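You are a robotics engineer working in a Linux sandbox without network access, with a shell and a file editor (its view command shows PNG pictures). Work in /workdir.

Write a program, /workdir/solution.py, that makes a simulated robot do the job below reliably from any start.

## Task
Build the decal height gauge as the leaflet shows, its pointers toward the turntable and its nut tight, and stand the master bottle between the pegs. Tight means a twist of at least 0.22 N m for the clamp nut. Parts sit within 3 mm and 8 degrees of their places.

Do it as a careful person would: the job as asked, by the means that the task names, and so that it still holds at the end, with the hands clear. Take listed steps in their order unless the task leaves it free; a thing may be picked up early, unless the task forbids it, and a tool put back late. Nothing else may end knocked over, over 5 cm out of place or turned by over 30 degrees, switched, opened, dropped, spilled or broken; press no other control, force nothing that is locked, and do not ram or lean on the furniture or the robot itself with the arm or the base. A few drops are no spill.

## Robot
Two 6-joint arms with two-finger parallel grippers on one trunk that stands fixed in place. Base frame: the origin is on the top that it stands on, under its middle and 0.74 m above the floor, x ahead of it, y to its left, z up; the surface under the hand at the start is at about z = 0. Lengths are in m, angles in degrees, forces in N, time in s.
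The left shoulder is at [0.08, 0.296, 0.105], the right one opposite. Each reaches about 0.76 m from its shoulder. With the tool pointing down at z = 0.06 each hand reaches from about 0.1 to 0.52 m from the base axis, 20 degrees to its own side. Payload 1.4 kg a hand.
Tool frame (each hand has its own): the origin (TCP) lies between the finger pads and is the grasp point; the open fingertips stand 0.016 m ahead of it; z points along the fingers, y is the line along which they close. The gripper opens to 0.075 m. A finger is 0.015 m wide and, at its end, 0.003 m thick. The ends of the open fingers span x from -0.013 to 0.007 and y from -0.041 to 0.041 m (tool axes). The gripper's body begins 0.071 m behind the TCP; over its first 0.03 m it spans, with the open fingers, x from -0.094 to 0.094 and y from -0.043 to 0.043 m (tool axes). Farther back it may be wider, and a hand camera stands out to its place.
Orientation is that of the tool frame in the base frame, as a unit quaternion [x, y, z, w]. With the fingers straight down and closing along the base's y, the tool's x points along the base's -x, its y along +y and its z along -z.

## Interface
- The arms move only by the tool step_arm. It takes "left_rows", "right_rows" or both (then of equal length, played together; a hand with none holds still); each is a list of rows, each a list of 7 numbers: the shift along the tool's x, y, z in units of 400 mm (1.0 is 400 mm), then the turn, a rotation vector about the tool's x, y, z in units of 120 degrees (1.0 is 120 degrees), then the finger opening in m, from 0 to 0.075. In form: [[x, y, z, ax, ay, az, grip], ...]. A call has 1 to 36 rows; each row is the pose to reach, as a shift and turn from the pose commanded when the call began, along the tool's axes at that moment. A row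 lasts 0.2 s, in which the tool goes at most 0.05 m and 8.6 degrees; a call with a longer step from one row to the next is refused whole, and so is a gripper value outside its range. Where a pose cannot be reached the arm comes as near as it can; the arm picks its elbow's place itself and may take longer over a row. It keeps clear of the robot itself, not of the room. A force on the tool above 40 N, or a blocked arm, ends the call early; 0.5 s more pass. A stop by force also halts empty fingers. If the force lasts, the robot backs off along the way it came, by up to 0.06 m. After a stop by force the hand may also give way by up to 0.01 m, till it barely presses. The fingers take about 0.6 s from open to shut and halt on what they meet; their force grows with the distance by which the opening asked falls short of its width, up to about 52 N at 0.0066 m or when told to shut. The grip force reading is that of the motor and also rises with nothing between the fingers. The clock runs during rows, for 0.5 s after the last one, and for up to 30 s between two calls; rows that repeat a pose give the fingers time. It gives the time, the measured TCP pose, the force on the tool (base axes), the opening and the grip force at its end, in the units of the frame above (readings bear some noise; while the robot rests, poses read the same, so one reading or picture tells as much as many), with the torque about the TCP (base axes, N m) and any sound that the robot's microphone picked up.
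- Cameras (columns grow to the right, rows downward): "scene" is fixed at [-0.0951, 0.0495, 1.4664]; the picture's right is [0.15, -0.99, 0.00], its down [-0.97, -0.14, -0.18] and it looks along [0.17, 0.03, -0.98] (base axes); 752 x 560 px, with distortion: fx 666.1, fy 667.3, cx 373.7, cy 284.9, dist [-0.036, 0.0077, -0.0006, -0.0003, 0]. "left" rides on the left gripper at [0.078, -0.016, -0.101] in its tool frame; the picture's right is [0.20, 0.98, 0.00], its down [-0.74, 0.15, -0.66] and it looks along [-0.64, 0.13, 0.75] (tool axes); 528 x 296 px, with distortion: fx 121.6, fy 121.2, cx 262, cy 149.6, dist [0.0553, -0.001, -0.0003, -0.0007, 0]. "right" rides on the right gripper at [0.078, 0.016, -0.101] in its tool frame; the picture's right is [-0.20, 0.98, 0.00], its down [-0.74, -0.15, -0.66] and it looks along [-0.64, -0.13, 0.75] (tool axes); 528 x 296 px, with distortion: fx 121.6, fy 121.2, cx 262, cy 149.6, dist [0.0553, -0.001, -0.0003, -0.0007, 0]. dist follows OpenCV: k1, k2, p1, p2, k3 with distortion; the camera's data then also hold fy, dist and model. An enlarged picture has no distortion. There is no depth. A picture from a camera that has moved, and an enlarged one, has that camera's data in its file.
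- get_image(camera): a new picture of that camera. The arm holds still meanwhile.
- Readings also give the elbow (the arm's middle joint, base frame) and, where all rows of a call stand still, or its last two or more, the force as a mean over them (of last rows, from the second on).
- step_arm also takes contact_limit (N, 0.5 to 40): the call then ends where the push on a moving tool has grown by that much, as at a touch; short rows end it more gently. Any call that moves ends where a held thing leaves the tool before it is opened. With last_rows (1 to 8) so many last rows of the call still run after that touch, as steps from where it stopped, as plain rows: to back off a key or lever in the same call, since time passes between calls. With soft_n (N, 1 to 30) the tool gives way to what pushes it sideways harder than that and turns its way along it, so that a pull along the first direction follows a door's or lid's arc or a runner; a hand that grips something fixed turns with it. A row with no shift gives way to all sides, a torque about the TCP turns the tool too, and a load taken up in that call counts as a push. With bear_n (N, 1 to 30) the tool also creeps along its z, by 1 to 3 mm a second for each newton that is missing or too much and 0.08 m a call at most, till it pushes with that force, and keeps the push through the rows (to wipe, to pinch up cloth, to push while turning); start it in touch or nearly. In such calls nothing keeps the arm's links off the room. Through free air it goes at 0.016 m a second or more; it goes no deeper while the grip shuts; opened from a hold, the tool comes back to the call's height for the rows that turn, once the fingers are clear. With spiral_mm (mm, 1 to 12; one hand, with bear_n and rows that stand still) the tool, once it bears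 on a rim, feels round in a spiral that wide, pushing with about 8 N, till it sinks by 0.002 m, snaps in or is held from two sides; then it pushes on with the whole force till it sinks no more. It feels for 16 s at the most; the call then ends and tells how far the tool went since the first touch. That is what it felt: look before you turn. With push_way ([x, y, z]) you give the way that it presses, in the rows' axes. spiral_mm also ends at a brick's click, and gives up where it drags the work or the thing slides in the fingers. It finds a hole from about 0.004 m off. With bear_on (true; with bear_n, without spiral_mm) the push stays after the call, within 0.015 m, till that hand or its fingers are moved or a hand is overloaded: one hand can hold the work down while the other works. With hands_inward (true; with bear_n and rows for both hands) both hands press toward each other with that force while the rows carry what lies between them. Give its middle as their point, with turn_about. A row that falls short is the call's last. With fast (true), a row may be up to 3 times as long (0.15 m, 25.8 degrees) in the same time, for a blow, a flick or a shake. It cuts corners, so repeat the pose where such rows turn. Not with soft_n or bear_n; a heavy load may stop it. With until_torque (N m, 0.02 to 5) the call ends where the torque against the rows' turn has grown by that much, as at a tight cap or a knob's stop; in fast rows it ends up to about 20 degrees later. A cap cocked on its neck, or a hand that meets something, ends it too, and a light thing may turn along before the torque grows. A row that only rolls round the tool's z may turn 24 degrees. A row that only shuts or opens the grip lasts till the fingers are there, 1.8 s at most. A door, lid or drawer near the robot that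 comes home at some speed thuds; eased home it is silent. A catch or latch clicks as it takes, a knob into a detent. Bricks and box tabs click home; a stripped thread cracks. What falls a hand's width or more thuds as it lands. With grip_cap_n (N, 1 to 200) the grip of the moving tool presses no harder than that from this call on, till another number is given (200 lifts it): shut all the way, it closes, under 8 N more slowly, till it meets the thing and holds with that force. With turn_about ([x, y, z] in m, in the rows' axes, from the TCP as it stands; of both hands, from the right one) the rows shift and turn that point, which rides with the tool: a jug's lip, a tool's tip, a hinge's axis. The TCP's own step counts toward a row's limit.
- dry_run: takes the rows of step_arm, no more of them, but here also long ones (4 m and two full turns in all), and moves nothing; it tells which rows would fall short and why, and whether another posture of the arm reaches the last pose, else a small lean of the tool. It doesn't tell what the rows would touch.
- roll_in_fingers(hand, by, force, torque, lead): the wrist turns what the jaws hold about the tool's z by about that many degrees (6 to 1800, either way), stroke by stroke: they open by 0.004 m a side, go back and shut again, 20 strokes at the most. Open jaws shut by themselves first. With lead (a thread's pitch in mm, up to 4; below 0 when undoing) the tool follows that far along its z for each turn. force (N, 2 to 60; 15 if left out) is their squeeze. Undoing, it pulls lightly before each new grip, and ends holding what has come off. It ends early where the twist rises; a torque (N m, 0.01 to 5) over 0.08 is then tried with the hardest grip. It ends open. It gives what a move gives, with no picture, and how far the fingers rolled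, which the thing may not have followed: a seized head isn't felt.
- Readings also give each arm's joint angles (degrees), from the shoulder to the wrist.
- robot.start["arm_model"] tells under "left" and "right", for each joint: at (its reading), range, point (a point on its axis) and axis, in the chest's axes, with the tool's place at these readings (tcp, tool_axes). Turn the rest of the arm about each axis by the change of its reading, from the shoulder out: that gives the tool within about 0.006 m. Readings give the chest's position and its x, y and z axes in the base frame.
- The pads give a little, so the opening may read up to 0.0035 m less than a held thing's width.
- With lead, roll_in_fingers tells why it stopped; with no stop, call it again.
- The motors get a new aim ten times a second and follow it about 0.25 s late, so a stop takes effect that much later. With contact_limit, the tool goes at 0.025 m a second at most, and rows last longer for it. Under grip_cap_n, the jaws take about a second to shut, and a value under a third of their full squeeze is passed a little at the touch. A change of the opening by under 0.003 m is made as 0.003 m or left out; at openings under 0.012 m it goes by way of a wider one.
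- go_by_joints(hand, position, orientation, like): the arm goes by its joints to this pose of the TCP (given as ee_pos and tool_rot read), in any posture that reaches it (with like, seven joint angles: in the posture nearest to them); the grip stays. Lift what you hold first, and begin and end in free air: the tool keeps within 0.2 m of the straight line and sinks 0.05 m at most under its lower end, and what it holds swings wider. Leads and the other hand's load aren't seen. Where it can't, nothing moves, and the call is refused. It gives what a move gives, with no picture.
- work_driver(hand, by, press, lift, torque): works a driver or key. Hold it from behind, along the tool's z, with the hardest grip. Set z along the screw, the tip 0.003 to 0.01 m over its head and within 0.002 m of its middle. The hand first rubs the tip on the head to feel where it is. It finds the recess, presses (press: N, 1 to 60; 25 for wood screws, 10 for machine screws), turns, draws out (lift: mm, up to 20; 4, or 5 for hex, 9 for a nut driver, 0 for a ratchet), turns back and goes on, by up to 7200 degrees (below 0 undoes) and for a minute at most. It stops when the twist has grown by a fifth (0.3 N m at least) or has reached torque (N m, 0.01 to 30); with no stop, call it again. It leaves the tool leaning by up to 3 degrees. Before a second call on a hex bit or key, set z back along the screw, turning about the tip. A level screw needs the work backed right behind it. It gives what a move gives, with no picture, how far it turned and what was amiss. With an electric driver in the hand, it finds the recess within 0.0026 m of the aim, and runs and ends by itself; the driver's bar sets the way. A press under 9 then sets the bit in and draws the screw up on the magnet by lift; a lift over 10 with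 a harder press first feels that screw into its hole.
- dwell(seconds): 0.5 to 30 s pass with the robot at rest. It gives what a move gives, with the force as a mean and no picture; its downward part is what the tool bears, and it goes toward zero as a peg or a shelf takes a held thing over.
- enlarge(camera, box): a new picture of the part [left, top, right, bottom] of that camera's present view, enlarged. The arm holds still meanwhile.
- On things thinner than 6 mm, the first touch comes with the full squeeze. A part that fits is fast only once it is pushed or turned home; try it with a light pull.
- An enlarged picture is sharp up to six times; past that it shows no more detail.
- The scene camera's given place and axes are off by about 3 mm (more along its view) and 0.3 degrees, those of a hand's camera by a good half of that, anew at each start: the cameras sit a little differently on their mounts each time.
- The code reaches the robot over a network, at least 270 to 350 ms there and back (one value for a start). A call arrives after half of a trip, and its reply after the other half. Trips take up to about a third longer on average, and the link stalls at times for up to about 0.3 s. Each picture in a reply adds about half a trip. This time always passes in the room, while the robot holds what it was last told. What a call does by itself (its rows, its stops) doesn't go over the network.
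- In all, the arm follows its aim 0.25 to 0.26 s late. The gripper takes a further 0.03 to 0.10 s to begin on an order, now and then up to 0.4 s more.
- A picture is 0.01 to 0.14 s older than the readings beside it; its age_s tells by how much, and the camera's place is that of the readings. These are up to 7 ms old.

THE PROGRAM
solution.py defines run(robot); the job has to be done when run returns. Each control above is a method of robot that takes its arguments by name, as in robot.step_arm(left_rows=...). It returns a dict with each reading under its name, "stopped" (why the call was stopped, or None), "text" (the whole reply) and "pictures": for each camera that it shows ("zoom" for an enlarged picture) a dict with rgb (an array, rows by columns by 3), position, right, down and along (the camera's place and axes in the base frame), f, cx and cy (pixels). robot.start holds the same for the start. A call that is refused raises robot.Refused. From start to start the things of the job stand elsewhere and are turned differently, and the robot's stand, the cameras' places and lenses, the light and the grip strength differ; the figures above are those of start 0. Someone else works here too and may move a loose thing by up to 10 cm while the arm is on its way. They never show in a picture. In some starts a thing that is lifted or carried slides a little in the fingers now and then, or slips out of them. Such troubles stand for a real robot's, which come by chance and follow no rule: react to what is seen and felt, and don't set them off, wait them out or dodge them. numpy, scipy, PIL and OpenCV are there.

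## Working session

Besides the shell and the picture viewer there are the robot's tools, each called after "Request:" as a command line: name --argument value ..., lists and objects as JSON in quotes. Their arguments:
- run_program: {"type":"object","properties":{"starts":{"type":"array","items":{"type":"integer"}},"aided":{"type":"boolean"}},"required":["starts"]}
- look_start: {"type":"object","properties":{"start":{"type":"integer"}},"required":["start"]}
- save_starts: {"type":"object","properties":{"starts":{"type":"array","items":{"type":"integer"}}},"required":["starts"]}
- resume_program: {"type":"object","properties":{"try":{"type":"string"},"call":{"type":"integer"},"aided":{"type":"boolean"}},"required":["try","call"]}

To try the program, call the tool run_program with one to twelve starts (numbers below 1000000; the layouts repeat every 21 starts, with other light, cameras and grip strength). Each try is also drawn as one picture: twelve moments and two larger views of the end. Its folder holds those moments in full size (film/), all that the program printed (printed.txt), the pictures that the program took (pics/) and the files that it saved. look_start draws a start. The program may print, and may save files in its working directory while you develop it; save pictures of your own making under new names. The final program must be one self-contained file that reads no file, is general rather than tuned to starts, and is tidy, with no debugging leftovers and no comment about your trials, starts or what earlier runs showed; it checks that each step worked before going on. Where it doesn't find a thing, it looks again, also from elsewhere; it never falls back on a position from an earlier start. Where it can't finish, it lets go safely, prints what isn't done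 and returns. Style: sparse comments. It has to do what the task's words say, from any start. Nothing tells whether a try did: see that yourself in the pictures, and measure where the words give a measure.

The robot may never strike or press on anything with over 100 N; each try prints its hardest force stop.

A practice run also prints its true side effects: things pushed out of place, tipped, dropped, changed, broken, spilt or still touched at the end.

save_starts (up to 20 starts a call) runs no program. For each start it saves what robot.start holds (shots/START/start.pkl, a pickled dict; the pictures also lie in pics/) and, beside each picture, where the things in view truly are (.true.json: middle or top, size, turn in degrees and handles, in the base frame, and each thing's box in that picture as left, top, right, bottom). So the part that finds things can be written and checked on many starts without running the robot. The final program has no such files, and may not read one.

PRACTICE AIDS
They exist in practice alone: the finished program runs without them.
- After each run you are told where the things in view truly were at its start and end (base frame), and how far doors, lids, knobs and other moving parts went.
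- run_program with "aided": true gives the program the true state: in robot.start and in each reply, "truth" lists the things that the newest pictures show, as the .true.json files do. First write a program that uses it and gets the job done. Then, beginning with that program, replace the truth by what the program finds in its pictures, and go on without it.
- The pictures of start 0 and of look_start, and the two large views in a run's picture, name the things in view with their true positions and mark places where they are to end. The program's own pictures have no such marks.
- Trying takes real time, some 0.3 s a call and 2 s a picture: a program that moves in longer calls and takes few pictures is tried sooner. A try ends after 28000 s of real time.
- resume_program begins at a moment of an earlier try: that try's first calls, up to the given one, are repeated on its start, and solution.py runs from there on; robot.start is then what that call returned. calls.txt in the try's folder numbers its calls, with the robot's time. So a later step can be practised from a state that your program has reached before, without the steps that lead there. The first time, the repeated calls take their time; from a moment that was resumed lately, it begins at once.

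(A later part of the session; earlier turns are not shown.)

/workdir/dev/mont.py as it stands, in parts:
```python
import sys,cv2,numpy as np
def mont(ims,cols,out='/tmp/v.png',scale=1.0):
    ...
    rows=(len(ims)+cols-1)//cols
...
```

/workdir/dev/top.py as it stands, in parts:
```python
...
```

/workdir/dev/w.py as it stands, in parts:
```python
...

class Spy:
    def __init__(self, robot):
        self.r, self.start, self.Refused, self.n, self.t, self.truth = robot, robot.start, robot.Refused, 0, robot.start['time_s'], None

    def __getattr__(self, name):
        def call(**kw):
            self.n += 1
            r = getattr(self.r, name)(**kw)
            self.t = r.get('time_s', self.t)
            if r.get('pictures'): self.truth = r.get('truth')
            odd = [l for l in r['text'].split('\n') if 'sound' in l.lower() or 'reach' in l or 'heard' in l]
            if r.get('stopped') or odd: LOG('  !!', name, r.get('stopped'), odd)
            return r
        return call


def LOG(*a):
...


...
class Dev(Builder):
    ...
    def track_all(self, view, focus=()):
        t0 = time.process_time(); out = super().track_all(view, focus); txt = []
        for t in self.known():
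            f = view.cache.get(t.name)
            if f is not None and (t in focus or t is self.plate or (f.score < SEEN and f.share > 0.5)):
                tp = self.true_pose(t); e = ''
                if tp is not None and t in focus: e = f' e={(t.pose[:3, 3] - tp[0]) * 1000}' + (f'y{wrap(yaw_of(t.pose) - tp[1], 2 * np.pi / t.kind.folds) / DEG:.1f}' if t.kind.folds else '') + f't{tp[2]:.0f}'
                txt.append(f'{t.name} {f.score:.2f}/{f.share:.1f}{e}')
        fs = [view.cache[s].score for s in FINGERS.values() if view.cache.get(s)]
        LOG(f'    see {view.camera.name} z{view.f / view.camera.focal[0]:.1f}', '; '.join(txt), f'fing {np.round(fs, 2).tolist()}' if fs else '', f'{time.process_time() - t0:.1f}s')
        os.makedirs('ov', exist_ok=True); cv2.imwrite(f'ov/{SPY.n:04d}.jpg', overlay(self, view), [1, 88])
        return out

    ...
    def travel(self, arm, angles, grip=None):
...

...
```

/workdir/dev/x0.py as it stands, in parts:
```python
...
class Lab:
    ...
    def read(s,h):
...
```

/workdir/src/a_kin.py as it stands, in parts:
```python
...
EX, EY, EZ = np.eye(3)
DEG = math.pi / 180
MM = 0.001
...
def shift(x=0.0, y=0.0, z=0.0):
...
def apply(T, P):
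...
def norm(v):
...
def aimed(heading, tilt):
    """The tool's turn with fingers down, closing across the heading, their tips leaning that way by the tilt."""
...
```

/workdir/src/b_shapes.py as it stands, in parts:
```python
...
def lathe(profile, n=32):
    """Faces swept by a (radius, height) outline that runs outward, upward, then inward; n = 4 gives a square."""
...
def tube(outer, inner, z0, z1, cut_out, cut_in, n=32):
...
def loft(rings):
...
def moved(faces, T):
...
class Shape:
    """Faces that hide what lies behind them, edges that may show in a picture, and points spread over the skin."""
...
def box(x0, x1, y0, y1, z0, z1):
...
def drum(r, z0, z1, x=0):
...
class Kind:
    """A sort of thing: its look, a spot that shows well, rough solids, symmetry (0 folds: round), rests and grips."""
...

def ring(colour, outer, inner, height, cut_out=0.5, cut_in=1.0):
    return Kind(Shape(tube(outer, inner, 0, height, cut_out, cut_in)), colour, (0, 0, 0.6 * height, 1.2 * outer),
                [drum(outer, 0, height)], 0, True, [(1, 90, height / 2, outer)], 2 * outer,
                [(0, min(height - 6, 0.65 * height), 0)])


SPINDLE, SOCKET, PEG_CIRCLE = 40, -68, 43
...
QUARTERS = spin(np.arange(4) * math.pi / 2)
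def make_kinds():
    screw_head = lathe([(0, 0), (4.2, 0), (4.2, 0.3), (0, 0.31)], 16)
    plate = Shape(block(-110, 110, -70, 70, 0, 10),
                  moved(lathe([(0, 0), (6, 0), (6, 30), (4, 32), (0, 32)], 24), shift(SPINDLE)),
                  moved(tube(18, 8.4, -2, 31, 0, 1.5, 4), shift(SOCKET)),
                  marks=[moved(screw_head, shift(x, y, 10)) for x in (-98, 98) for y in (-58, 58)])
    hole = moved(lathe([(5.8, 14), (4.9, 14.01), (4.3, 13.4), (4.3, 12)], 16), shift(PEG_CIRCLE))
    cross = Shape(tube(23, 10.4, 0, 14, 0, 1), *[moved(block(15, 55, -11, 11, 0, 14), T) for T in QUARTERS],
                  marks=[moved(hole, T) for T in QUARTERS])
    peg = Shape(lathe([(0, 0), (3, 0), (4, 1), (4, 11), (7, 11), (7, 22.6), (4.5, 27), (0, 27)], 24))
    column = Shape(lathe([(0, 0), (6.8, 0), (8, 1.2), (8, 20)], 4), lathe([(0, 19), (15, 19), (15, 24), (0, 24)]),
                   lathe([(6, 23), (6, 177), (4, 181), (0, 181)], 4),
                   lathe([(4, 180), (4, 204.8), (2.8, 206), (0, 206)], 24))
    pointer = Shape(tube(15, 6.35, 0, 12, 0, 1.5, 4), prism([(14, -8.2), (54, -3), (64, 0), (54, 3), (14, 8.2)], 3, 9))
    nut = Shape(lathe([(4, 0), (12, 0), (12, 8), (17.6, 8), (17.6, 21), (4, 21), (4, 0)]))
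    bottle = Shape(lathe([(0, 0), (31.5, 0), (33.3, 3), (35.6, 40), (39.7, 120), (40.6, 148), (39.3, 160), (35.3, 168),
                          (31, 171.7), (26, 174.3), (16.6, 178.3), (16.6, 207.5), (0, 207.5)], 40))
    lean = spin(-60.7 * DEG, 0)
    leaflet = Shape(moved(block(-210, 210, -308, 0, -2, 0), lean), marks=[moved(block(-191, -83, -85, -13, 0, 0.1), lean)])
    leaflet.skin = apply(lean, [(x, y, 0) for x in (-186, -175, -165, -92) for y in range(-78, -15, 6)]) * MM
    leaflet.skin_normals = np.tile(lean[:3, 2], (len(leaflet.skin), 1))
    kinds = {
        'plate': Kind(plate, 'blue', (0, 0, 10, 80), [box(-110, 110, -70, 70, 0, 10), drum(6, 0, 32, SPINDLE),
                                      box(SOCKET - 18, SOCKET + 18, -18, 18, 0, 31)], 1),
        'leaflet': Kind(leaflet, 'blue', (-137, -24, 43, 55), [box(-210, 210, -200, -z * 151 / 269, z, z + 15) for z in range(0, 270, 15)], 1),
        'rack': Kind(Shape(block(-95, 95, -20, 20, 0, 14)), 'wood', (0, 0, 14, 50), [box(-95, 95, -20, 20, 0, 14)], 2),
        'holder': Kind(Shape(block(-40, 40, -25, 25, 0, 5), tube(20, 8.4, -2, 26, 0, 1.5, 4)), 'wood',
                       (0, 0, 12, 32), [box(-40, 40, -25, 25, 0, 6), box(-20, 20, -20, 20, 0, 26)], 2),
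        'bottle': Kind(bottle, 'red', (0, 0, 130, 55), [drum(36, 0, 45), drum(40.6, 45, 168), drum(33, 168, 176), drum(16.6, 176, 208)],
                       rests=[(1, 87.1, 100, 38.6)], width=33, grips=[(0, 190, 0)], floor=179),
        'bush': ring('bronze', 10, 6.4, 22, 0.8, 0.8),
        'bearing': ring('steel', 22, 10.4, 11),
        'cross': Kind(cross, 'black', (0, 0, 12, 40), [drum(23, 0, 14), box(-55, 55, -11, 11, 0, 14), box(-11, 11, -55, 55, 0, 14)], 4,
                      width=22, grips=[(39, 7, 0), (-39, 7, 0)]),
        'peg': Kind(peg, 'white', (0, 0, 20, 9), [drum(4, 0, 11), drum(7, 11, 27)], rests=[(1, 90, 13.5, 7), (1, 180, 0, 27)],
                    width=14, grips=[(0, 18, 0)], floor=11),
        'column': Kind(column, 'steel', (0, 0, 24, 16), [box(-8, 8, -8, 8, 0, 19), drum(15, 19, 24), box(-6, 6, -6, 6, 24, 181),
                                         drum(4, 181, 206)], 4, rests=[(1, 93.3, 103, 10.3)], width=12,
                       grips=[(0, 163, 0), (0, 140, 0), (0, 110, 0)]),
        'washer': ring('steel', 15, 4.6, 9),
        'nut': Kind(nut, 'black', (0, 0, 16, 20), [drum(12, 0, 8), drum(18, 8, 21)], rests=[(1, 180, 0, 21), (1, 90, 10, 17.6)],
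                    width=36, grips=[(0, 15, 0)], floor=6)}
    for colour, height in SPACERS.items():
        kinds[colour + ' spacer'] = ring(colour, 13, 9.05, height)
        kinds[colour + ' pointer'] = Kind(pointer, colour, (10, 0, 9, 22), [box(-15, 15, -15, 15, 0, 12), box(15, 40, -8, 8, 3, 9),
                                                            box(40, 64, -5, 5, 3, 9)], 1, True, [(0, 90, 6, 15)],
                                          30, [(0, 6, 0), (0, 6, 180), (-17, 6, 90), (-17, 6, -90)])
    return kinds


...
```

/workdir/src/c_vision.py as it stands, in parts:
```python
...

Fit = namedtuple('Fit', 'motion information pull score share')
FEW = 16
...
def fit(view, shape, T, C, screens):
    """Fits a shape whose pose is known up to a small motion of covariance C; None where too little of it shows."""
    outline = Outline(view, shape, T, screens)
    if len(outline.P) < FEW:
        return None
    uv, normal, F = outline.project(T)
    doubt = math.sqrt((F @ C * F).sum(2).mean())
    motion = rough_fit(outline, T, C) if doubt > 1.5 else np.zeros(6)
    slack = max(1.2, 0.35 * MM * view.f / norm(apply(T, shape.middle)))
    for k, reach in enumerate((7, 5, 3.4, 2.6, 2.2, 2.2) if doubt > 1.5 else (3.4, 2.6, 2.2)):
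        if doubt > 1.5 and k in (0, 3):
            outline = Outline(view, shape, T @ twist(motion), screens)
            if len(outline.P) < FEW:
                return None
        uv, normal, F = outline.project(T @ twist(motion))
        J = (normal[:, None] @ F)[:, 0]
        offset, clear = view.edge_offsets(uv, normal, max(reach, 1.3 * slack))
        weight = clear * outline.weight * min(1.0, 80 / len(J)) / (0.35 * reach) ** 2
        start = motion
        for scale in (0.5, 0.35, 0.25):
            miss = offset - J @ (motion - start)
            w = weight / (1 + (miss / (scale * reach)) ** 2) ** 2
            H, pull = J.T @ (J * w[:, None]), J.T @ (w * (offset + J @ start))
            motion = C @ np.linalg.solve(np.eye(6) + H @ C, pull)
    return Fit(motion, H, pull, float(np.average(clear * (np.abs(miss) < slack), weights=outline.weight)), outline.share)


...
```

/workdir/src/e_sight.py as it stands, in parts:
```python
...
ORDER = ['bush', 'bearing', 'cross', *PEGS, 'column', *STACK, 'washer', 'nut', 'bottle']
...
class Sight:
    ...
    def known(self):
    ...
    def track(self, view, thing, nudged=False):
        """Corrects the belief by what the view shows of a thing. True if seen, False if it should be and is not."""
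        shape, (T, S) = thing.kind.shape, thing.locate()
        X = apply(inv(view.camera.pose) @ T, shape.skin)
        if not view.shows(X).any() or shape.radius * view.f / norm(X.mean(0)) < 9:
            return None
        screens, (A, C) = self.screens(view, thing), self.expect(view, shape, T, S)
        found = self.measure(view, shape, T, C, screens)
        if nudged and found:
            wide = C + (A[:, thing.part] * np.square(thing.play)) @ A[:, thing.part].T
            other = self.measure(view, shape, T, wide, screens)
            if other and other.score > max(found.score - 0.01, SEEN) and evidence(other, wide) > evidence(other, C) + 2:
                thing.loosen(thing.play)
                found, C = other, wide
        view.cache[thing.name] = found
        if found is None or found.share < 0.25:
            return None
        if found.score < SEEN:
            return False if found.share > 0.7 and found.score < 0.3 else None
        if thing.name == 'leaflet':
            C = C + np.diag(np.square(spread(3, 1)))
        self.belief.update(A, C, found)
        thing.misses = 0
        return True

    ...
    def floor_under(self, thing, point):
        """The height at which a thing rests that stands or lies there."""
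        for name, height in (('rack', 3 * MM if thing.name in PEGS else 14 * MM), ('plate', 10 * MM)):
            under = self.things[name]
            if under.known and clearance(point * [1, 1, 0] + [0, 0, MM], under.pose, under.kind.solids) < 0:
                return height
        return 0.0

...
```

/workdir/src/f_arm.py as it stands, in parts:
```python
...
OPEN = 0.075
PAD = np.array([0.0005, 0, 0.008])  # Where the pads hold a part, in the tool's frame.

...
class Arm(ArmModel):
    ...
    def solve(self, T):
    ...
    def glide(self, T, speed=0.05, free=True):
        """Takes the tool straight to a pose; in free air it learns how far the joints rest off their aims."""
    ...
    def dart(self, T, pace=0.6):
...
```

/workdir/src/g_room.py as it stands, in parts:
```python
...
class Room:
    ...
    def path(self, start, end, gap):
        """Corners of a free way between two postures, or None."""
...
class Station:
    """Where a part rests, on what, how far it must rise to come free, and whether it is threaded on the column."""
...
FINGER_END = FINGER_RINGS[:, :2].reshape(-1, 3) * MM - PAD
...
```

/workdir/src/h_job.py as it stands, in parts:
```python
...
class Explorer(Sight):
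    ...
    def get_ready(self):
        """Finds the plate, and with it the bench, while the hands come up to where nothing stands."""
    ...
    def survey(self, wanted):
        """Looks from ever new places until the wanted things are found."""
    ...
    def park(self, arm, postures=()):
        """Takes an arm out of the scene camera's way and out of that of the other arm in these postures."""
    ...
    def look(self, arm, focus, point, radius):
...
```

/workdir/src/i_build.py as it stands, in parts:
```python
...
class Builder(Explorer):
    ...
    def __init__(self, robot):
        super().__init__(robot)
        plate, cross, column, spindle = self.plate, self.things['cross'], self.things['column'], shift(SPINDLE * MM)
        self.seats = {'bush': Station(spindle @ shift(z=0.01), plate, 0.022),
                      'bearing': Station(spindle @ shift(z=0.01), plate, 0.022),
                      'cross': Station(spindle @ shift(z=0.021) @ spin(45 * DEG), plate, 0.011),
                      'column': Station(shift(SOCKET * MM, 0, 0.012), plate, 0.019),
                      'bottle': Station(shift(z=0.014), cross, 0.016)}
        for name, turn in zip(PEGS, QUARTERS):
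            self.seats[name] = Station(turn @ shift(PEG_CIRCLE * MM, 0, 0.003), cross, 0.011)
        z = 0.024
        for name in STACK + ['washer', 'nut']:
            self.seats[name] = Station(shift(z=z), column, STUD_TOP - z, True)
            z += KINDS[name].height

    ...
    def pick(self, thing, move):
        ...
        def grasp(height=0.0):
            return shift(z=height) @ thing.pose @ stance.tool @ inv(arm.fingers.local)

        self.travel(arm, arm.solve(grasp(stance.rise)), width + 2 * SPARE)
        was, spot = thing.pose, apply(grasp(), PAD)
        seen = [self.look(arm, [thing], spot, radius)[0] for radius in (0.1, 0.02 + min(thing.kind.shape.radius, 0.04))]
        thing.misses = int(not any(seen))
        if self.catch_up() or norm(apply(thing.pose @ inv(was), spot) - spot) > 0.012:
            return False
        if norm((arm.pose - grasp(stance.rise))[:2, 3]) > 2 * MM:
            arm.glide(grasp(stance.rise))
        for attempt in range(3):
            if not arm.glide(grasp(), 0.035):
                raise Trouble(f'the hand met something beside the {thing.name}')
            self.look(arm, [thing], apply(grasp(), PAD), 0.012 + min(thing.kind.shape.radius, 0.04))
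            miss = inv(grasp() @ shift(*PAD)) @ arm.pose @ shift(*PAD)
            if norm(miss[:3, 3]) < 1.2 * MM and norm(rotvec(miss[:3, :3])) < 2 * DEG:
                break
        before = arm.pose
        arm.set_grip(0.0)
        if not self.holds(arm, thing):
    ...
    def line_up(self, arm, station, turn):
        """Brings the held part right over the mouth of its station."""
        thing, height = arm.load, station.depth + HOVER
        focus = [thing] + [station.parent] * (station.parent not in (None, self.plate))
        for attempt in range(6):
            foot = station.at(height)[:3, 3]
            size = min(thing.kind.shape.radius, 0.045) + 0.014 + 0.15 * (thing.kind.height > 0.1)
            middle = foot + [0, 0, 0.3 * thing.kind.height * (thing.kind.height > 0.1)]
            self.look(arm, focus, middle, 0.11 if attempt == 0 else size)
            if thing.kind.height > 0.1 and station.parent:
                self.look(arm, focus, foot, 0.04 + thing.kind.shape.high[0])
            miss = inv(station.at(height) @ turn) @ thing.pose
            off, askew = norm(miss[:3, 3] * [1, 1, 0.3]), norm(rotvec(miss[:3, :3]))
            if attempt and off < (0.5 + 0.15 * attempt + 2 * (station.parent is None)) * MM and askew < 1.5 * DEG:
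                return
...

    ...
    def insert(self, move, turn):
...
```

```bash
cd /workdir; grep -v found runs/014_start13/log.txt | cut -c1-230
```

```text
   9    0.0     see scene z2.6   0.0s
  22   17.5     see scene z2.6 plate 0.83/1.0  0.1s
  22   17.5 == bush
  23   17.5     see scene z2.8 plate 0.82/1.0  0.1s
  24   26.5   travel right [ -1.2  10.2 -18.4  20.2   0.4   0.4] 0.0s
  24   26.5  pick left grip 0 tilt 0 cost 0.2 short 0 
  25   29.8   travel left [ 27.2 -13.   43.2  60.7   0.2 -16.7] 0.0s
  26   29.8     see left z1.9 plate 0.37/0.2; bush 0.79/0.9 e=[-2.8  2.9 -0.1]t0 fing [0.73, 0.71] 0.1s
  27   29.8     see left z5.4 plate 0.69/0.0; bush 0.81/0.9 e=[-3.1  2.9 -0.1]t0 fing [0.53, 0.72] 0.0s
  28   34.5    glide err [-1.3 -0.9 -1.1] 0.4 droop [-0.   0.1  0.1  0.   0.  -0. ]
  29   38.3    glide err [ 0.6  0.3 -0.1] 0.1 droop [-0.   0.2  0.1 -0.  -0.   0. ]
  30   38.3     see left z6.0 bush 0.85/1.0 e=[-3.   3.  -0.1]t0 fing [0.62, 0.63] 0.0s
  31   42.2    glide err [-0.5 -0.4 -0. ] 0.2 droop [-0.   0.2  0.1  0.1 -0.1  0. ]
  32   42.2     see left z6.0 bush 0.86/1.0 e=[-3.1  2.9 -0.1]t0 fing [0.62, 0.65] 0.0s
  33   44.2   held gap 18.9 off [-1.   0.  -0.3] [ 0.  -0.3  0. ]
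  34   48.1    glide err [-0.1  0.2  0.2] 0.1 droop [-0.   0.1  0.1  0.1  0.   0. ]
  35   51.8   travel left [-5.7  1.1 23.4 63.2 -3.5  4.5] 0.0s
  36   51.8     see left z1.8 plate 0.82/1.0; bush 0.80/0.8 e=[-5.3  1.7  1.2]t1 fing [0.56, 0.69] 0.1s
  37   56.1    glide err [ 0.5  0.4 -0.8] 0.1 droop [ 0.   0.2  0.1 -0.  -0.   0. ]
  38   56.1     see left z6.0 plate 0.57/0.0; bush 0.86/0.8 e=[-7.4  2.9  2. ]t6 fing [0.46, 0.59] 0.1s
  39   60.1    glide err [ 0.  -0.1 -0.6] 0.1 droop [ 0.1  0.2  0.2 -0.1 -0.1  0.1]
  40   60.1     see left z6.0 plate 0.59/0.0; bush 0.88/0.8 e=[-6.6  3.   0.5]t0 fing [0.5, 0.6] 0.0s
  41   63.4   sink to 16.0: from [ 0.1 -0.1 25.3] [-0.1 -0.2  0.1] got [-0.2 -0.5 17.1] [-0.1  0.  -0. ] True F [0.1, 0.7, -0.1]
  46   79.7   sink to -1.5: from [-0.2 -0.5 17.1] [-0.1  0.  -0. ] got [-0.9 -0.2  2.2] [ 0.2  0.5 -0.2] False F [-0.8, -0.5, 2.0]
  48   82.9     see left z1.6 plate 0.79/0.9; bush 0.70/0.8 e=[-4.7  2.5  0.3]t1 fing [0.54, 0.63] 0.1s
  49   87.0    glide err [-0.1 -0.5 -0.5] 0.2 droop [-0.   0.3  0.2 -0.1  0.   0.1]
  50   87.0     see left z6.0 plate 0.62/0.0; bush 0.84/0.8 e=[-7.3  3.1  2.8]t6 fing [0.49, 0.58] 0.1s
  51   91.1    glide err [-1.  -0.8 -0. ] 0.3 droop [-0.1  0.3  0.2 -0.  -0.1  0.1]
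  52   91.1     see left z6.0 plate 0.61/0.0; bush 0.85/0.8 e=[-5.5  3.4  0.1]t1 fing [0.5, 0.61] 0.0s
  53   94.9    glide err [ 0.3 -0.  -0.5] 0.2 droop [-0.1  0.4  0.2 -0.1 -0.   0.2]
  54   94.9     see left z6.0 plate 0.63/0.0; bush 0.86/0.8 e=[-5.2  3.3  0.7]t0 fing [0.52, 0.58] 0.0s
  55   98.2   sink to 16.0: from [ 0.1  0.3 25.5] [ 0.1  0.1 -0.2] got [-0.4 -0.1 16. ] [-0.   0.1  0.2] True F [-0.9, 0.5, -1.9]
  60  114.5   sink to -1.5: from [-0.4 -0.1 16. ] [-0.   0.1  0.2] got [-0.2  0.   2. ] [ 0.2 -0.   0.1] False F [-0.2, -0.1, 1.7]
  62  117.7     see left z1.6 plate 0.79/0.9; bush 0.75/0.8 e=[-5.4  3.2  0.2]t0 fing [0.54, 0.61] 0.1s
  63  121.6    glide err [0.4 0.2 0.4] 0.2 droop [-0.1  0.3  0.2 -0.1 -0.   0.2]
  64  121.6     see left z6.0 plate 0.65/0.0; bush 0.85/0.8 e=[-4.9  2.6  0.7]t0 fing [0.53, 0.6] 0.0s
  65  124.9   sink to 16.0: from [ 0.1  0.5 26.4] [ 0.1 -0.1 -0. ] got [-1.  -0.  15.3] [-0.1  0.2  0.2] True F [0.1, -0.7, -0.7]
  66  127.7   sink to -1.5: from [-1.  -0.  15.3] [-0.1  0.2  0.2] got [-0.6 -0.6  1.8] [ 0.2 -0.1  0.2] True F [-1.7, 0.4, -0.8]
  68  129.2     see left z4.9 plate 0.75/0.1; bush 0.77/1.0 e=[-4.5  2.4 -0.5]t0 fing [0.44, 0.69] 0.1s
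  70  131.9     see left z5.9 plate 0.87/0.1; bush 0.81/1.0 e=[-4.5  2.4 -0.4]t0 fing [0.51, 0.72] 0.1s
  70  131.9 == bearing
  71  131.9     see scene z2.9 plate 0.64/0.4  0.1s
  71  131.9  pick left grip 0 tilt 10 cost 0.1 short 0 
  72  137.4   travel left [36.9 -8.1 40.2 46.5 -4.1  2.6] 0.0s
  73  137.4     see left z1.8 plate 0.82/0.0; bearing 0.45/1.0 e=[-5.3  2.6 -0. ]t0 fing [0.65, 0.58] 0.1s
  74  137.4     see left z4.2 bearing 0.60/1.0 e=[-5.2  2.7  0. ]t0 fing [0.64, 0.66] 0.0s
  75  142.3    glide err [-1.7 -1.3  1.1] 0.6 droop [-0.1 -0.  -0.1  0.5  0.1 -0.1]
  76  142.3     see left z4.8 bearing 0.82/1.0 e=[-5.2  2.9 -0. ]t0 fing [0.61, 0.6] 0.0s
  77  146.2    glide err [-2.9 -3.2  0.3] 0.8 droop [-0.2 -0.2 -0.   1.1  0.2 -0.3]
  78  146.2     see left z4.8 bearing 0.80/1.0 e=[-5.2  2.9 -0.1]t0 fing [0.58, 0.62] 0.0s
  79  150.0    glide err [-3.4 -2.2  0.6] 0.8 droop [-0.2 -0.3 -0.   1.7  0.2 -0.3]
  80  150.0     see left z4.8 bearing 0.82/1.0 e=[-5.2  2.9 -0.1]t0 fing [0.58, 0.6] 0.1s
  81  152.2   held gap 42.2 off [-2.6  0.   0.9] [ 0.  -0.5  0. ]
  82  155.8    glide err [ 4.3  2.5 -3.4] 1.0 droop [-0.2  0.   0.2  0.8  0.  -0.1]
  83  158.7   travel left [-4.1 -8.3 32.8 53.4 -3.2 -8.9] 0.0s
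  84  158.7     see left z1.7 plate 0.77/0.7; bearing 0.74/0.9 e=[-5.8  2.8  1. ]t1 fing [0.6, 0.6] 0.1s
  85  163.0    glide err [ 2.3  0.5 -1.9] 0.3 droop [-0.1  0.3  0.3  0.3  0.1 -0.1]
  86  163.0     see left z4.6 plate 0.88/0.1; bearing 0.82/0.9 e=[-5.4  2.3  0.4]t0 fing [0.53, 0.58] 0.1s
  87  166.9    glide err [1.3 0.2 0. ] 0.3 droop [-0.   0.2  0.3  0.1  0.1 -0.1]
  88  166.9     see left z4.7 plate 0.94/0.1; bearing 0.86/0.9 e=[-5.1  2.8  0.2]t0 fing [0.51, 0.57] 0.1s
  89  170.8    glide err [ 1.2 -0.2 -0.1] 0.2 droop [-0.   0.3  0.2  0.  -0.   0.1]
  90  170.8     see left z4.7 plate 0.94/0.1; bearing 0.82/0.9 e=[-5.2  2.5  0.1]t0 fing [0.5, 0.58] 0.1s
  91  174.6    glide err [-0.8  0.1 -0.9] 0.2 droop [ 0.   0.4  0.3  0.  -0.   0.1]
  92  174.6     see left z4.7 plate 0.89/0.1; bearing 0.84/0.9 e=[-5.   2.8 -0.6]t0 fing [0.53, 0.59] 0.1s
  93  177.9   sink to 16.0: from [-0.7 -0.3 25.1] [-0.1  0.2 -0. ] got [ 0.4  0.7 16.7] [ 0.2 -0.2  0.2] True F [0.3, -0.1, -0.9]
  94  180.8   sink to -1.5: from [ 0.4  0.7 16.7] [ 0.2 -0.2  0.2] got [0.5 0.2 1.6] [ 0.2 -0.3  0.1] True F [-1.2, 0.0, 0.8]
  96  182.2     see left z3.9 plate 0.81/0.1; bearing 0.75/0.8 e=[-5.3  2.6 -0.6]t0 fing [0.49, 0.53] 0.1s
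  98  184.9     see left z4.5 plate 0.84/0.1; bush 0.40/0.9; bearing 0.65/0.8 e=[-5.1  2.5 -0.4]t0 fing [0.57, 0.61] 0.1s
  98  184.9 == cross
  99  184.9     see scene z2.8   0.0s
  99  184.9  pick left grip 0 tilt 10 cost 1.6 short 0 
 100  191.7   travel left [73.  25.7 -0.8 52.8 -1.9 -9.5] 0.0s
 101  191.7     see left z1.9 cross 0.59/0.8 e=[-5.3  4.4 -0.2]y0.5t0 fing [0.7, 0.68] 0.0s
 102  191.7     see left z3.0 cross 0.47/0.6 e=[-5.2  4.2 -0.2]y0.5t0 fing [0.67, 0.73] 0.0s
 103  196.7    glide err [-0.3 -0.3  1.9] 0.2 droop [ 0.  -0.1 -0.2  0.4  0.  -0. ]
 104  196.7     see left z3.2 cross 0.38/0.6 e=[-5.2  4.2 -0.2]y0.5t0 fing [0.62, 0.58] 0.1s
 105  200.6    glide err [-0.5 -0.8  1.6] 0.1 droop [ 0.  -0.3 -0.1  0.4  0.   0.1]
 106  200.6     see left z3.2 cross 0.39/0.6 e=[-5.2  4.2 -0.2]y0.5t0 fing [0.59, 0.58] 0.1s
 107  204.4    glide err [-0.2 -0.8  1.6] 0.0 droop [ 0.  -0.4 -0.   0.6  0.1  0. ]
 108  204.4     see left z3.2 cross 0.37/0.6 e=[-5.2  4.2 -0.2]y0.5t0 fing [0.6, 0.59] 0.1s
 109  206.5   held gap 21.5 off [-0.5  0.   1.7] [0. 0. 0.]
 110  210.3    glide err [-0.  -0.3 -8.4] 0.8 droop [ 0.1  0.2  0.2  0.1 -0.1  0.1]
 111  212.5   !! step_arm stopped in row 5 (left hand): the held thing left the tool; the commanded pose is now the measured one []
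 111  212.5 Traceback (most recent call last):
  File "solution.py", line 1900, in run
    W.build()
    ~~~~~~~^^
  File "solution.py", line 1766, in build
    self.fit_part(self.things[name])
    ~~~~~~~~~~~~~^^^^^^^^^^^^^^^^^^^
  File "solution.py", line 1862, in fit_part
    return super().fit_part(thing)
           ~~~~~~~~~~~~~~~~^^^^^^^
  File "solution.py", line 1754, in fit_part
    self.place(move)
    ~~~~~~~~~~^^^^^^
  File "solution.py", line 1723, in place
    self.travel(arm, arm.solve(self.tool_for(arm, station.at(move.place.rise) @ turn)))
    ~~~~~~~~~~~^^^^^^^^^^^^^^^^^^^^^^^^^^^^^^^^^^^^^^^^^^^^^^^^^^^^^^^^^^^^^^^^^^^^^^^^
  File "solution.py", line 1879, in travel
    super().travel(arm, angles, grip); LOG(f'  travel {arm.hand}', arm.q / DEG, f'{time.process_time() - t0:.1f}s')
    ~~~~~~~~~~~~~~^^^^^^^^^^^^^^^^^^^
  File "solution.py", line 1443, in travel
    raise Trouble(f'the {arm.hand} arm was stopped on its way')
<run_path>.Trouble: the left arm was stopped on its way
```

```bash
cd /workdir/runs/014_start13; python ../../dev/mont.py 3 1 ov/0026.jpg ov/0032.jpg ov/0040.jpg ov/0070.jpg ov/0080.jpg ov/0092.jpg ov/0098.jpg ov/0102.jpg ov/0108.jpg; tail -5 calls.txt | cut -c1-300; ls film
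```

```text
107 204.4 s step_arm
108 204.8 s enlarge
109 206.5 s step_arm
110 210.3 s step_arm
111 212.5 s step_arm
00_0s.png
01_18s.png
02_38s.png
03_52s.png
04_66s.png
05_87s.png
06_101s.png
07_122s.png
08_137s.png
09_156s.png
10_192s.png
11_213s.png
```

View /tmp/v.png

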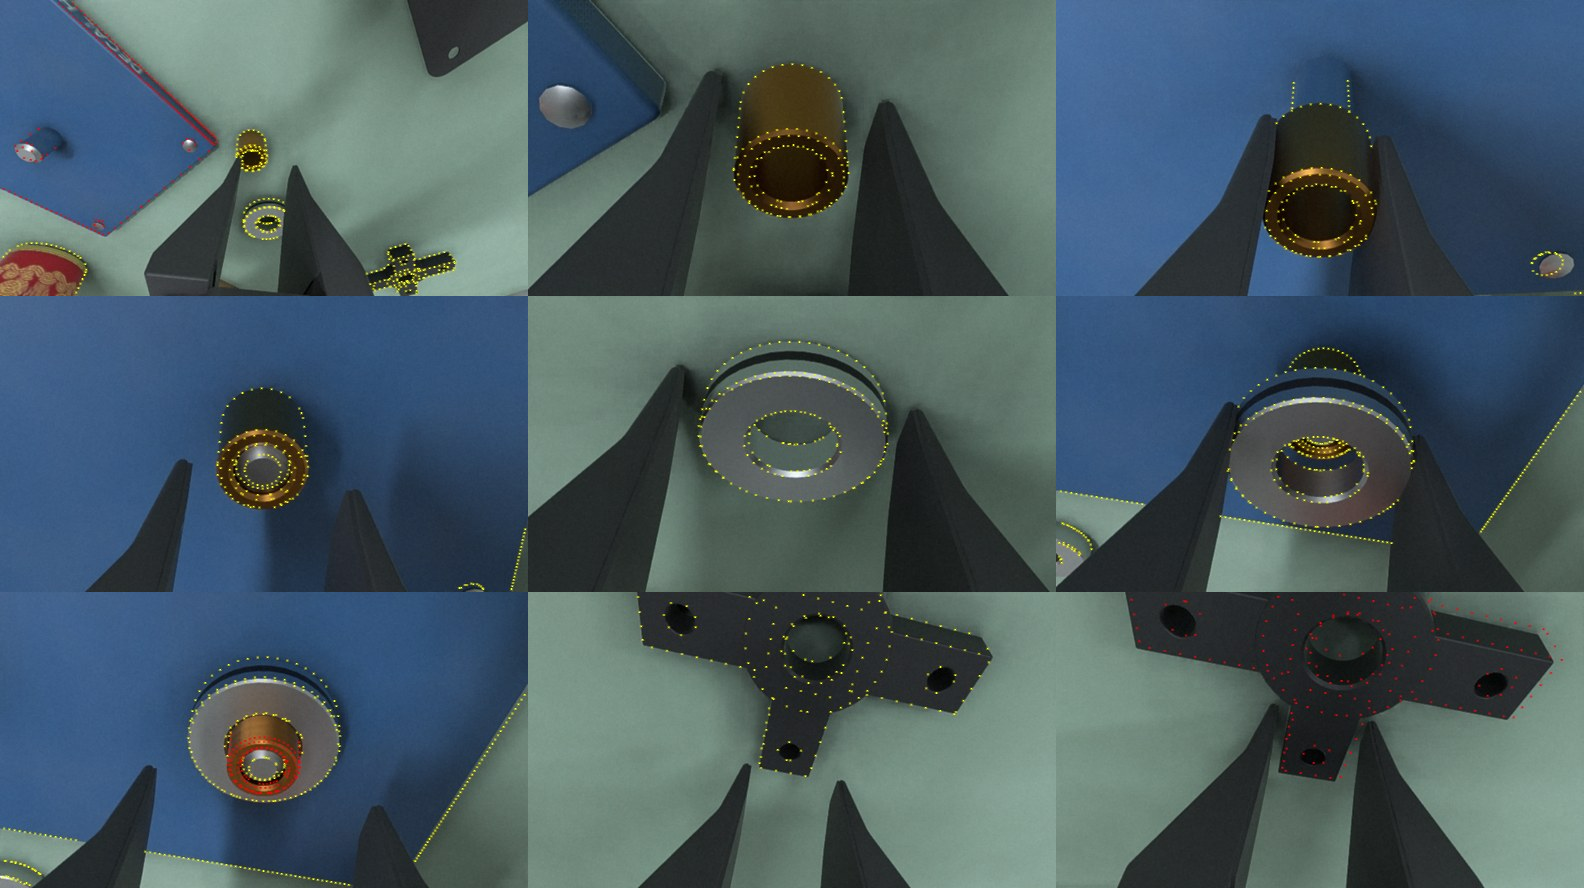

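```bash
cd /workdir/runs/014_start13; ls pics | grep png | tr '\n' ' '; python - <<'E'
import cv2,sys
sys.path.insert(0,'/workdir/dev')
from mont import mont
def c(n,x0,y0,x1,y1,s):
    return cv2.resize(cv2.imread(n)[y0:y1,x0:x1],None,fx=s,fy=s,interpolation=cv2.INTER_CUBIC)
mont([c('pics/032_zoom.png',0,0,176,148,4),c('ov/0036.jpg',90,0,442,296,2),c('ov/0026.jpg',0,40,234,237,3),c('ov/0084.jpg',90,0,442,296,2)],2)
E
```

```text
000_left.png 000_right.png 000_scene.png 001_zoom.png 002_zoom.png 003_zoom.png 004_zoom.png 005_zoom.png 006_zoom.png 007_zoom.png 008_zoom.png 009_zoom.png 015_zoom.png 017_zoom.png 018_zoom.png 019_zoom.png 020_zoom.png 021_zoom.png 022_zoom.png 023_zoom.png 024_zoom.png 025_zoom.png 030_zoom.png 031_zoom.png 035_zoom.png 037_zoom.png 043_zoom.png 045_zoom.png 048_zoom.png 059_zoom.png 062_zoom.png 064_zoom.png 067_zoom.png 078_zoom.png 081_zoom.png 086_zoom.png 088_zoom.png 089_zoom.png 092_zoom.png 093_zoom.png 095_zoom.png 098_zoom.png 100_zoom.png 105_zoom.png 107_zoom.png 110_zoom.png 112_zoom.png 114_zoom.png 119_zoom.png 121_zoom.png 122_zoom.png 125_zoom.png 126_zoom.png 128_zoom.png 130_zoom.png 133_zoom.png [ WARN:0@0.008] global loadsave.cpp:275 findDecoder imread_('pics/032_zoom.png'): can't open/read file: check file path/integrity
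Traceback (most recent call last):
  File "<stdin>", line 6, in <module>
  File "<stdin>", line 5, in c
TypeError: 'NoneType' object is not subscriptable
```

View /tmp/v.png

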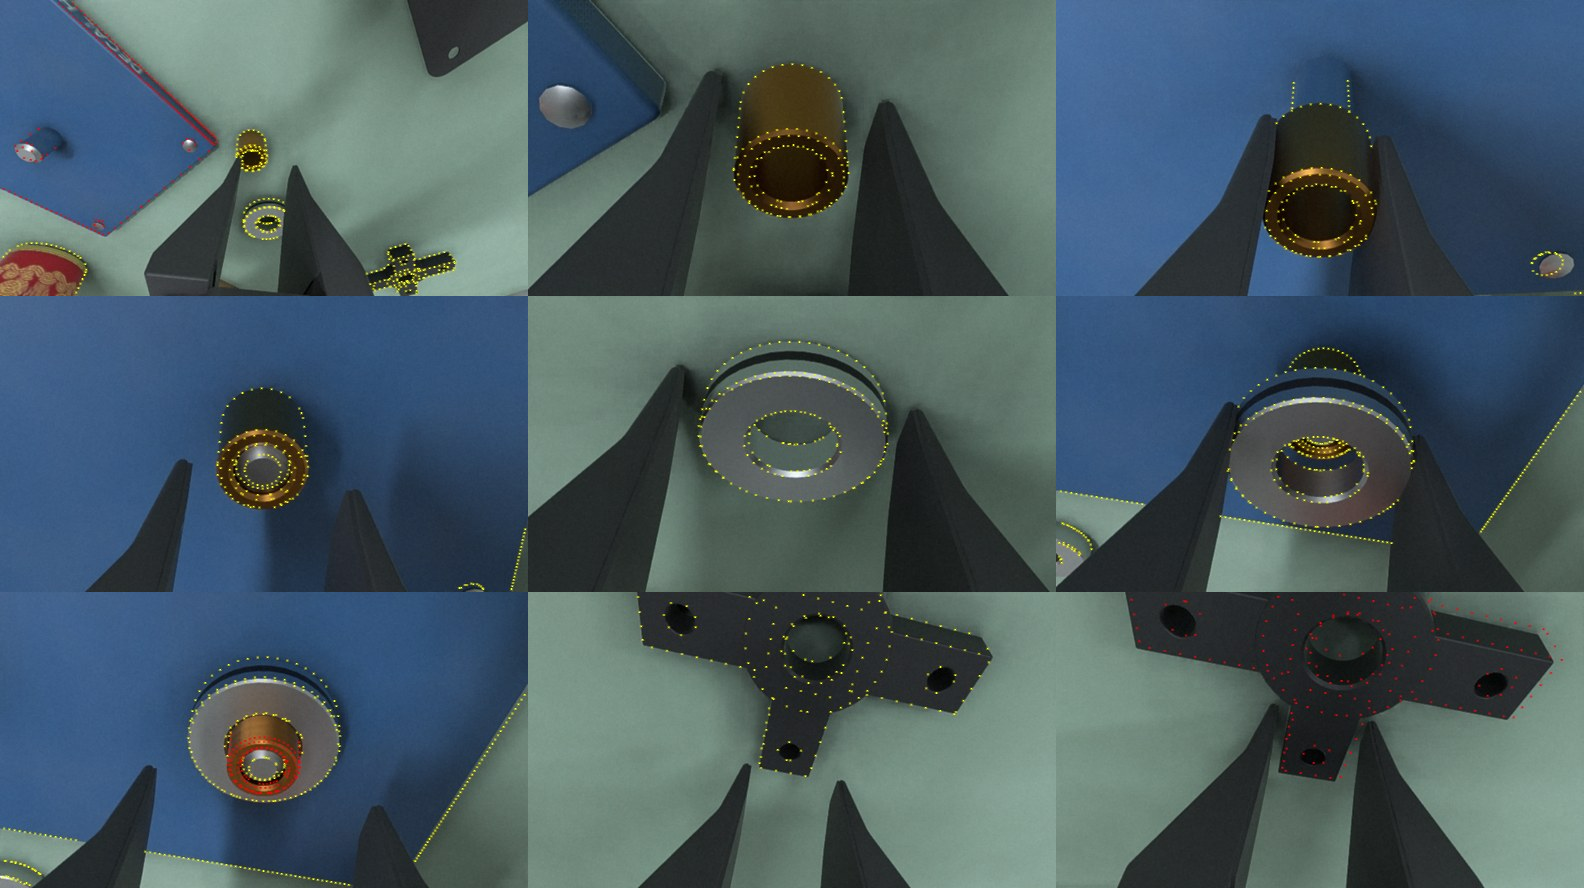

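```bash
cd /workdir/runs/014_start13; python - <<'E'
import cv2,sys
sys.path.insert(0,'/workdir/dev')
from mont import mont
def c(n,x0,y0,x1,y1,s):
    return cv2.resize(cv2.imread(n)[y0:y1,x0:x1],None,fx=s,fy=s,interpolation=cv2.INTER_CUBIC)
mont([c('pics/037_zoom.png',0,0,176,148,4),c('ov/0036.jpg',90,0,442,296,2),c('ov/0026.jpg',0,40,234,237,3),c('ov/0084.jpg',90,0,442,296,2)],2,scale=0.9)
E
```

```text
(no output)
```

View /tmp/v.png

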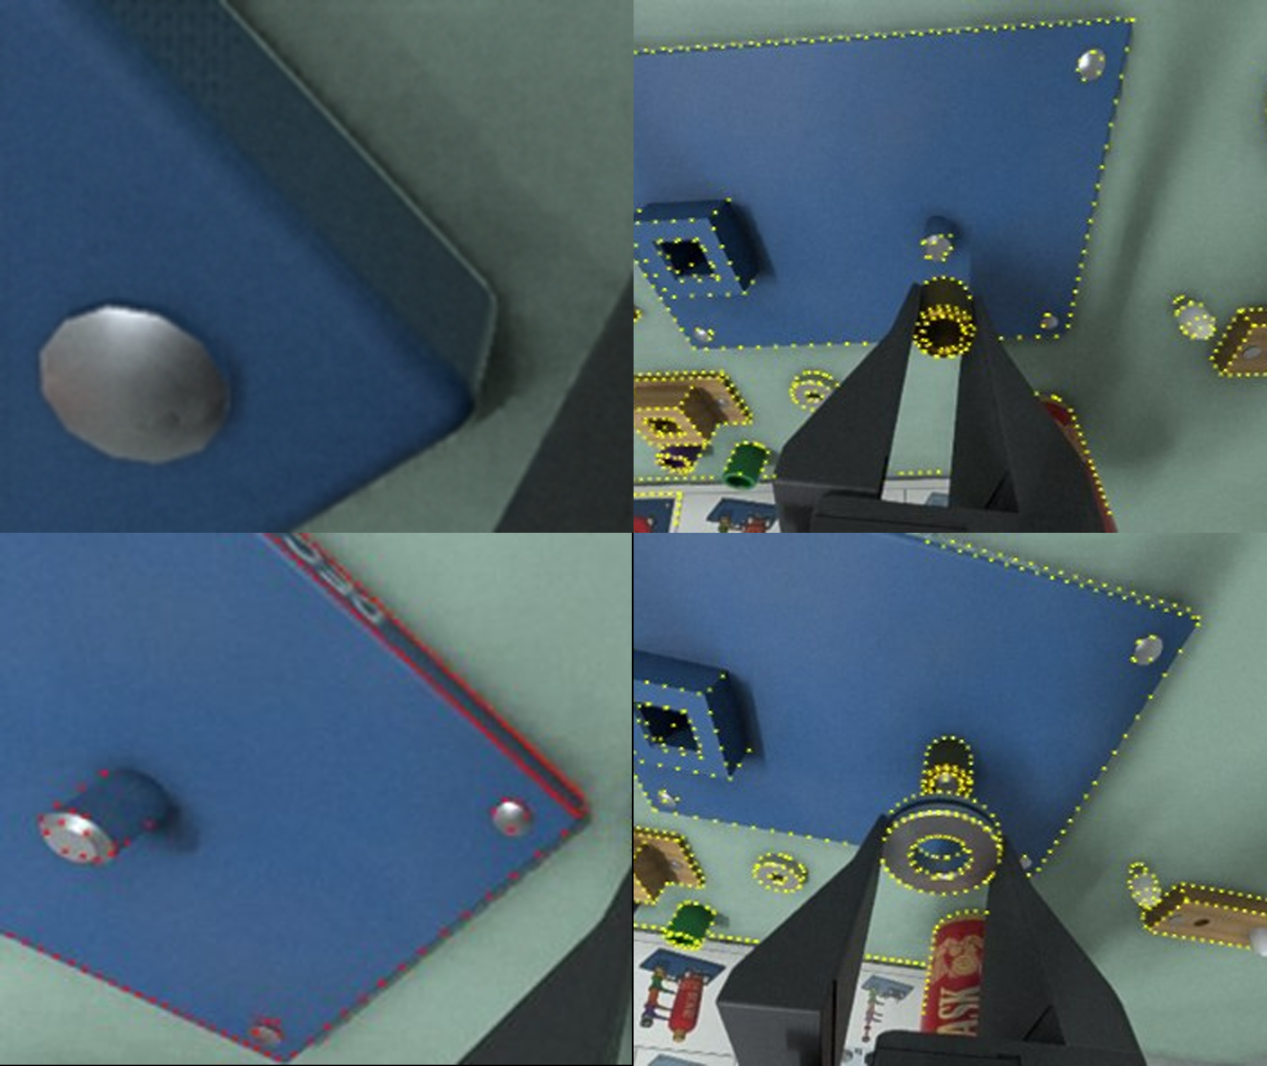

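```bash
cd /workdir; df -h . | tail -1; python - <<'E'
s=open('src/b_shapes.py').read()
a=s.index("    screw_head = lathe"); b=s.index("    peg = Shape(")
s=s[:a]+'''    slab = loft([[(x * (110 - cut), y * (70 - cut), z) for x, y in ((-1, -1), (1, -1), (1, 1), (-1, 1))]
                 for cut, z in ((1.2, 0), (0, 1.2), (0, 10.8), (1.2, 12))])
    screw_head = lathe([(0, 0), (4.4, 0), (4.4, 0.3), (0, 0.31)], 16)
    plate = Shape(slab, moved(lathe([(0, 0), (6, 0), (6, 31.5), (4.5, 33), (0, 33)], 24), shift(SPINDLE)),
                  moved(tube(18, 8.4, -2, 31, 0, 1.5, 4), shift(SOCKET)),
                  marks=[moved(screw_head, shift(x, y, 12)) for x in (-98, 98) for y in (-58, 58)])
    hole = moved(lathe([(5.8, 14), (4.9, 14.01), (4.3, 13.4), (4.3, 12)], 16), shift(PEG_CIRCLE))
    spoke = [(20.2, -11, 0), (55, -11, 0), (55, 0, 0), (55, 11, 0), (20.2, 11, 0), (18.6, 13.5, 0), (16.3, 16.3, 0), (13.5, 18.6, 0)]
    star = apply(QUARTERS, spoke).reshape(-1, 3)
    bore = star / norm(star)[:, None]
    rings = (11.4 * bore, star, star + 14 * EZ, 11.4 * bore + 14 * EZ, 10.4 * bore + 13 * EZ, 10.4 * bore + EZ, 11.4 * bore)
    cross = Shape(loft(rings)[:-2], marks=[moved(hole, T) for T in QUARTERS])
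'''+s[b:]
s=s.replace("(0, 0, 10, 80), [box(-110, 110, -70, 70, 0, 10), drum(6, 0, 32, SPINDLE)","(0, 0, 12, 80), [box(-110, 110, -70, 70, 0, 12), drum(6, 0, 33, SPINDLE)")
s=s.replace("width=22, grips=[(39, 7, 0), (-39, 7, 0)])","width=47.5, grips=[(0, 7, 45)])")
s=s.replace('''def ring(colour, outer, inner, height, cut_out=0.5, cut_in=1.0):
    return Kind(Shape(tube(outer, inner, 0, height, cut_out, cut_in)), colour,''','''def ring(colour, outer, inner, height, cut_out=0.5, cut_in=1.0, marks=()):
    return Kind(Shape(tube(outer, inner, 0, height, cut_out, cut_in), marks=marks), colour,''')
s=s.replace("ring('steel', 22, 10.4, 11),","ring('steel', 22, 10.4, 11, marks=[lathe([(21, 3.85), (22, 3.85), (22, 7.15), (21, 7.15)])]),")
s=s.replace("(-17, 6, 90), (-17, 6, -90)","(-16, 6, 90), (-16, 6, -90)")
open('src/b_shapes.py','w').write(s)
s=open('src/f_arm.py').read()
s=s.replace("PAD = np.array([0.0005, 0, 0.008])","PAD = np.array([-0.001, 0, 0.008])")
open('src/f_arm.py','w').write(s)
s=open('src/c_vision.py').read()
s=s.replace("'motion information pull score share'","'motion information pull score share count'")
s=s.replace("    return Fit(motion, H, pull, float(np.average(clear * (np.abs(miss) < slack), weights=outline.weight)), outline.share)","    score = np.average(clear * (np.abs(miss) < slack), weights=outline.weight)\n    return Fit(motion, H, pull, float(score), outline.share, len(J))")
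open('src/c_vision.py','w').write(s)
s=open('src/e_sight.py').read()
s=s.replace("if found is None or found.share < 0.25:","if found is None or (found.share < 0.25 and found.count < 50):")
s=s.replace("('plate', 10 * MM)","('plate', 12 * MM)")
open('src/e_sight.py','w').write(s)
s=open('src/i_build.py').read()
s=s.replace("shift(z=0.01), plate, 0.022),\n                      'bearing': Station(spindle @ shift(z=0.01), plate, 0.022)","shift(z=0.012), plate, 0.021),\n                      'bearing': Station(spindle @ shift(z=0.012), plate, 0.022)").replace("shift(z=0.021)","shift(z=0.023)")
s=s.replace("off < (0.5 + 0.15 * attempt + 2 * (station.parent is None)) * MM","off < (1.3 + 2 * (station.parent is None)) * MM")
s=s.replace("if not arm.glide(grasp(), 0.035):","if not arm.glide(grasp(), 0.035, free=False):")
s=s.replace('''        if norm((arm.pose - grasp(stance.rise))[:2, 3]) > 2 * MM:
            arm.glide(grasp(stance.rise))
''','''        arm.glide(grasp(stance.rise - 0.005))
''')
open('src/i_build.py','w').write(s)
s=open('dev/w.py').read()
s=s.replace("        os.makedirs('ov', exist_ok=True);","        with open('views.pkl', 'ab') as f: pickle.dump(dict(n=SPY.n, k=SPY.k, cam=view.camera.name, f=view.f, centre=view.centre, eye=view.camera.pose, poses={t.name: t.pose for t in self.known()}, truth=SPY.truth, arms=[(a.fingers.pose, a.gap) for a in self.arms]), f)\n        os.makedirs('ov', exist_ok=True);")
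s=s.replace("            if r.get('pictures'): self.truth = r.get('truth')","            if r.get('pictures'): self.truth = r.get('truth'); self.k += 1")
s=s.replace("class Spy:\n","class Spy:\n    k = 0\n\n")
open('dev/w.py','w').write(s)
E
cat > dev/e8.py <<'E'
def build(self):
    self.get_ready(); self.survey([self.things[n] for n in ORDER]); arm = self.arms[0]; self.park(arm.other)
    for p, h, t, r in [((0.04, 0, 0.07), 0, 10, 0.09), ((0.04, 0, 0.05), -40, 35, 0.04), ((0.04, 0, 0.05), 30, 35, 0.04), ((-0.068, 0, 0.06), -20, 20, 0.05), ((-0.068, 0, 0.055), -50, 45, 0.05), ((0.0, 0.0, 0.06), 0, 45, 0.1)]:
        P = apply(self.plate.pose, p); self.travel(arm, arm.solve(shift(*P) @ aimed(h * DEG, t * DEG)), 0.06)
        self.look(arm, [self.plate], P * [1, 1, 0.3], 0.15); self.look(arm, [self.plate], P * [1, 1, 0.4], r)
    LOG('cam', self.belief.x[arm.camera.part] * 1000, 'fing', self.belief.x[arm.fingers.part] * 1000)
    spot = np.array([0.40, 0.43, 0]); spot = np.array([0.3, 0.49, 0])
    for tilt in (0, 10, 28, 47, 52, 57, 63):
        R = aimed(math.atan2(spot[1] - 0.3, spot[0] - 0.06) + 0.25, tilt * DEG)
        P = spot + [0.12, 0.0, 0] * np.array(tilt > 40)
        P = np.array([0.33, 0.64, 0]) if tilt > 40 else np.array([0.28, 0.53, 0])
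        R = aimed(math.atan2(P[1] - 0.3, P[0] - 0.06), tilt * DEG)
        low = min(apply(R, FINGER_END + PAD)[:, 2].min(), 0); cam = apply(R, (0.087, -0.019, -0.112))[2] - 0.019
        T = shift(*P[:2], -low) @ R; up = max(0, low - cam)
        self.travel(arm, arm.solve(shift(z=up + 0.025) @ T), 0.04); arm.glide(shift(z=up + 0.01) @ T)
        self.look(arm, [], P, 0.15)
        for z in ([up + 0.001, up - 0.004] + ([up - 0.012, up - 0.02] if up > 0 else [])):
            arm.glide(shift(z=z) @ T, 0.02, free=False); F = arm.fingers.pose
            LOG(f'TOUCH tilt {tilt} aim {z * 1000:.1f} finger {apply(F, FINGER_END + PAD)[:, 2].min() * 1000:.1f} cam {apply(F, (0.087, -0.019, -0.112))[2] * 1000 - 19:.1f}', arm.reply['left_force'])
            if apply(F, FINGER_END + PAD)[:, 2].min() > z + 0.003: break
        self.look(arm, [], P, 0.04)
        arm.dart(shift(z=up + 0.03) @ T)
    LOG('cam', self.belief.x[arm.camera.part] * 1000, 'fing', self.belief.x[arm.fingers.part] * 1000)
Dev.build = build
E
python build.py dev/w.py dev/e8.py; python -c "import solution"; cd dev; python top.py 13
```

```text
/dev/vda        252G  2.5G   79G   3% /
```

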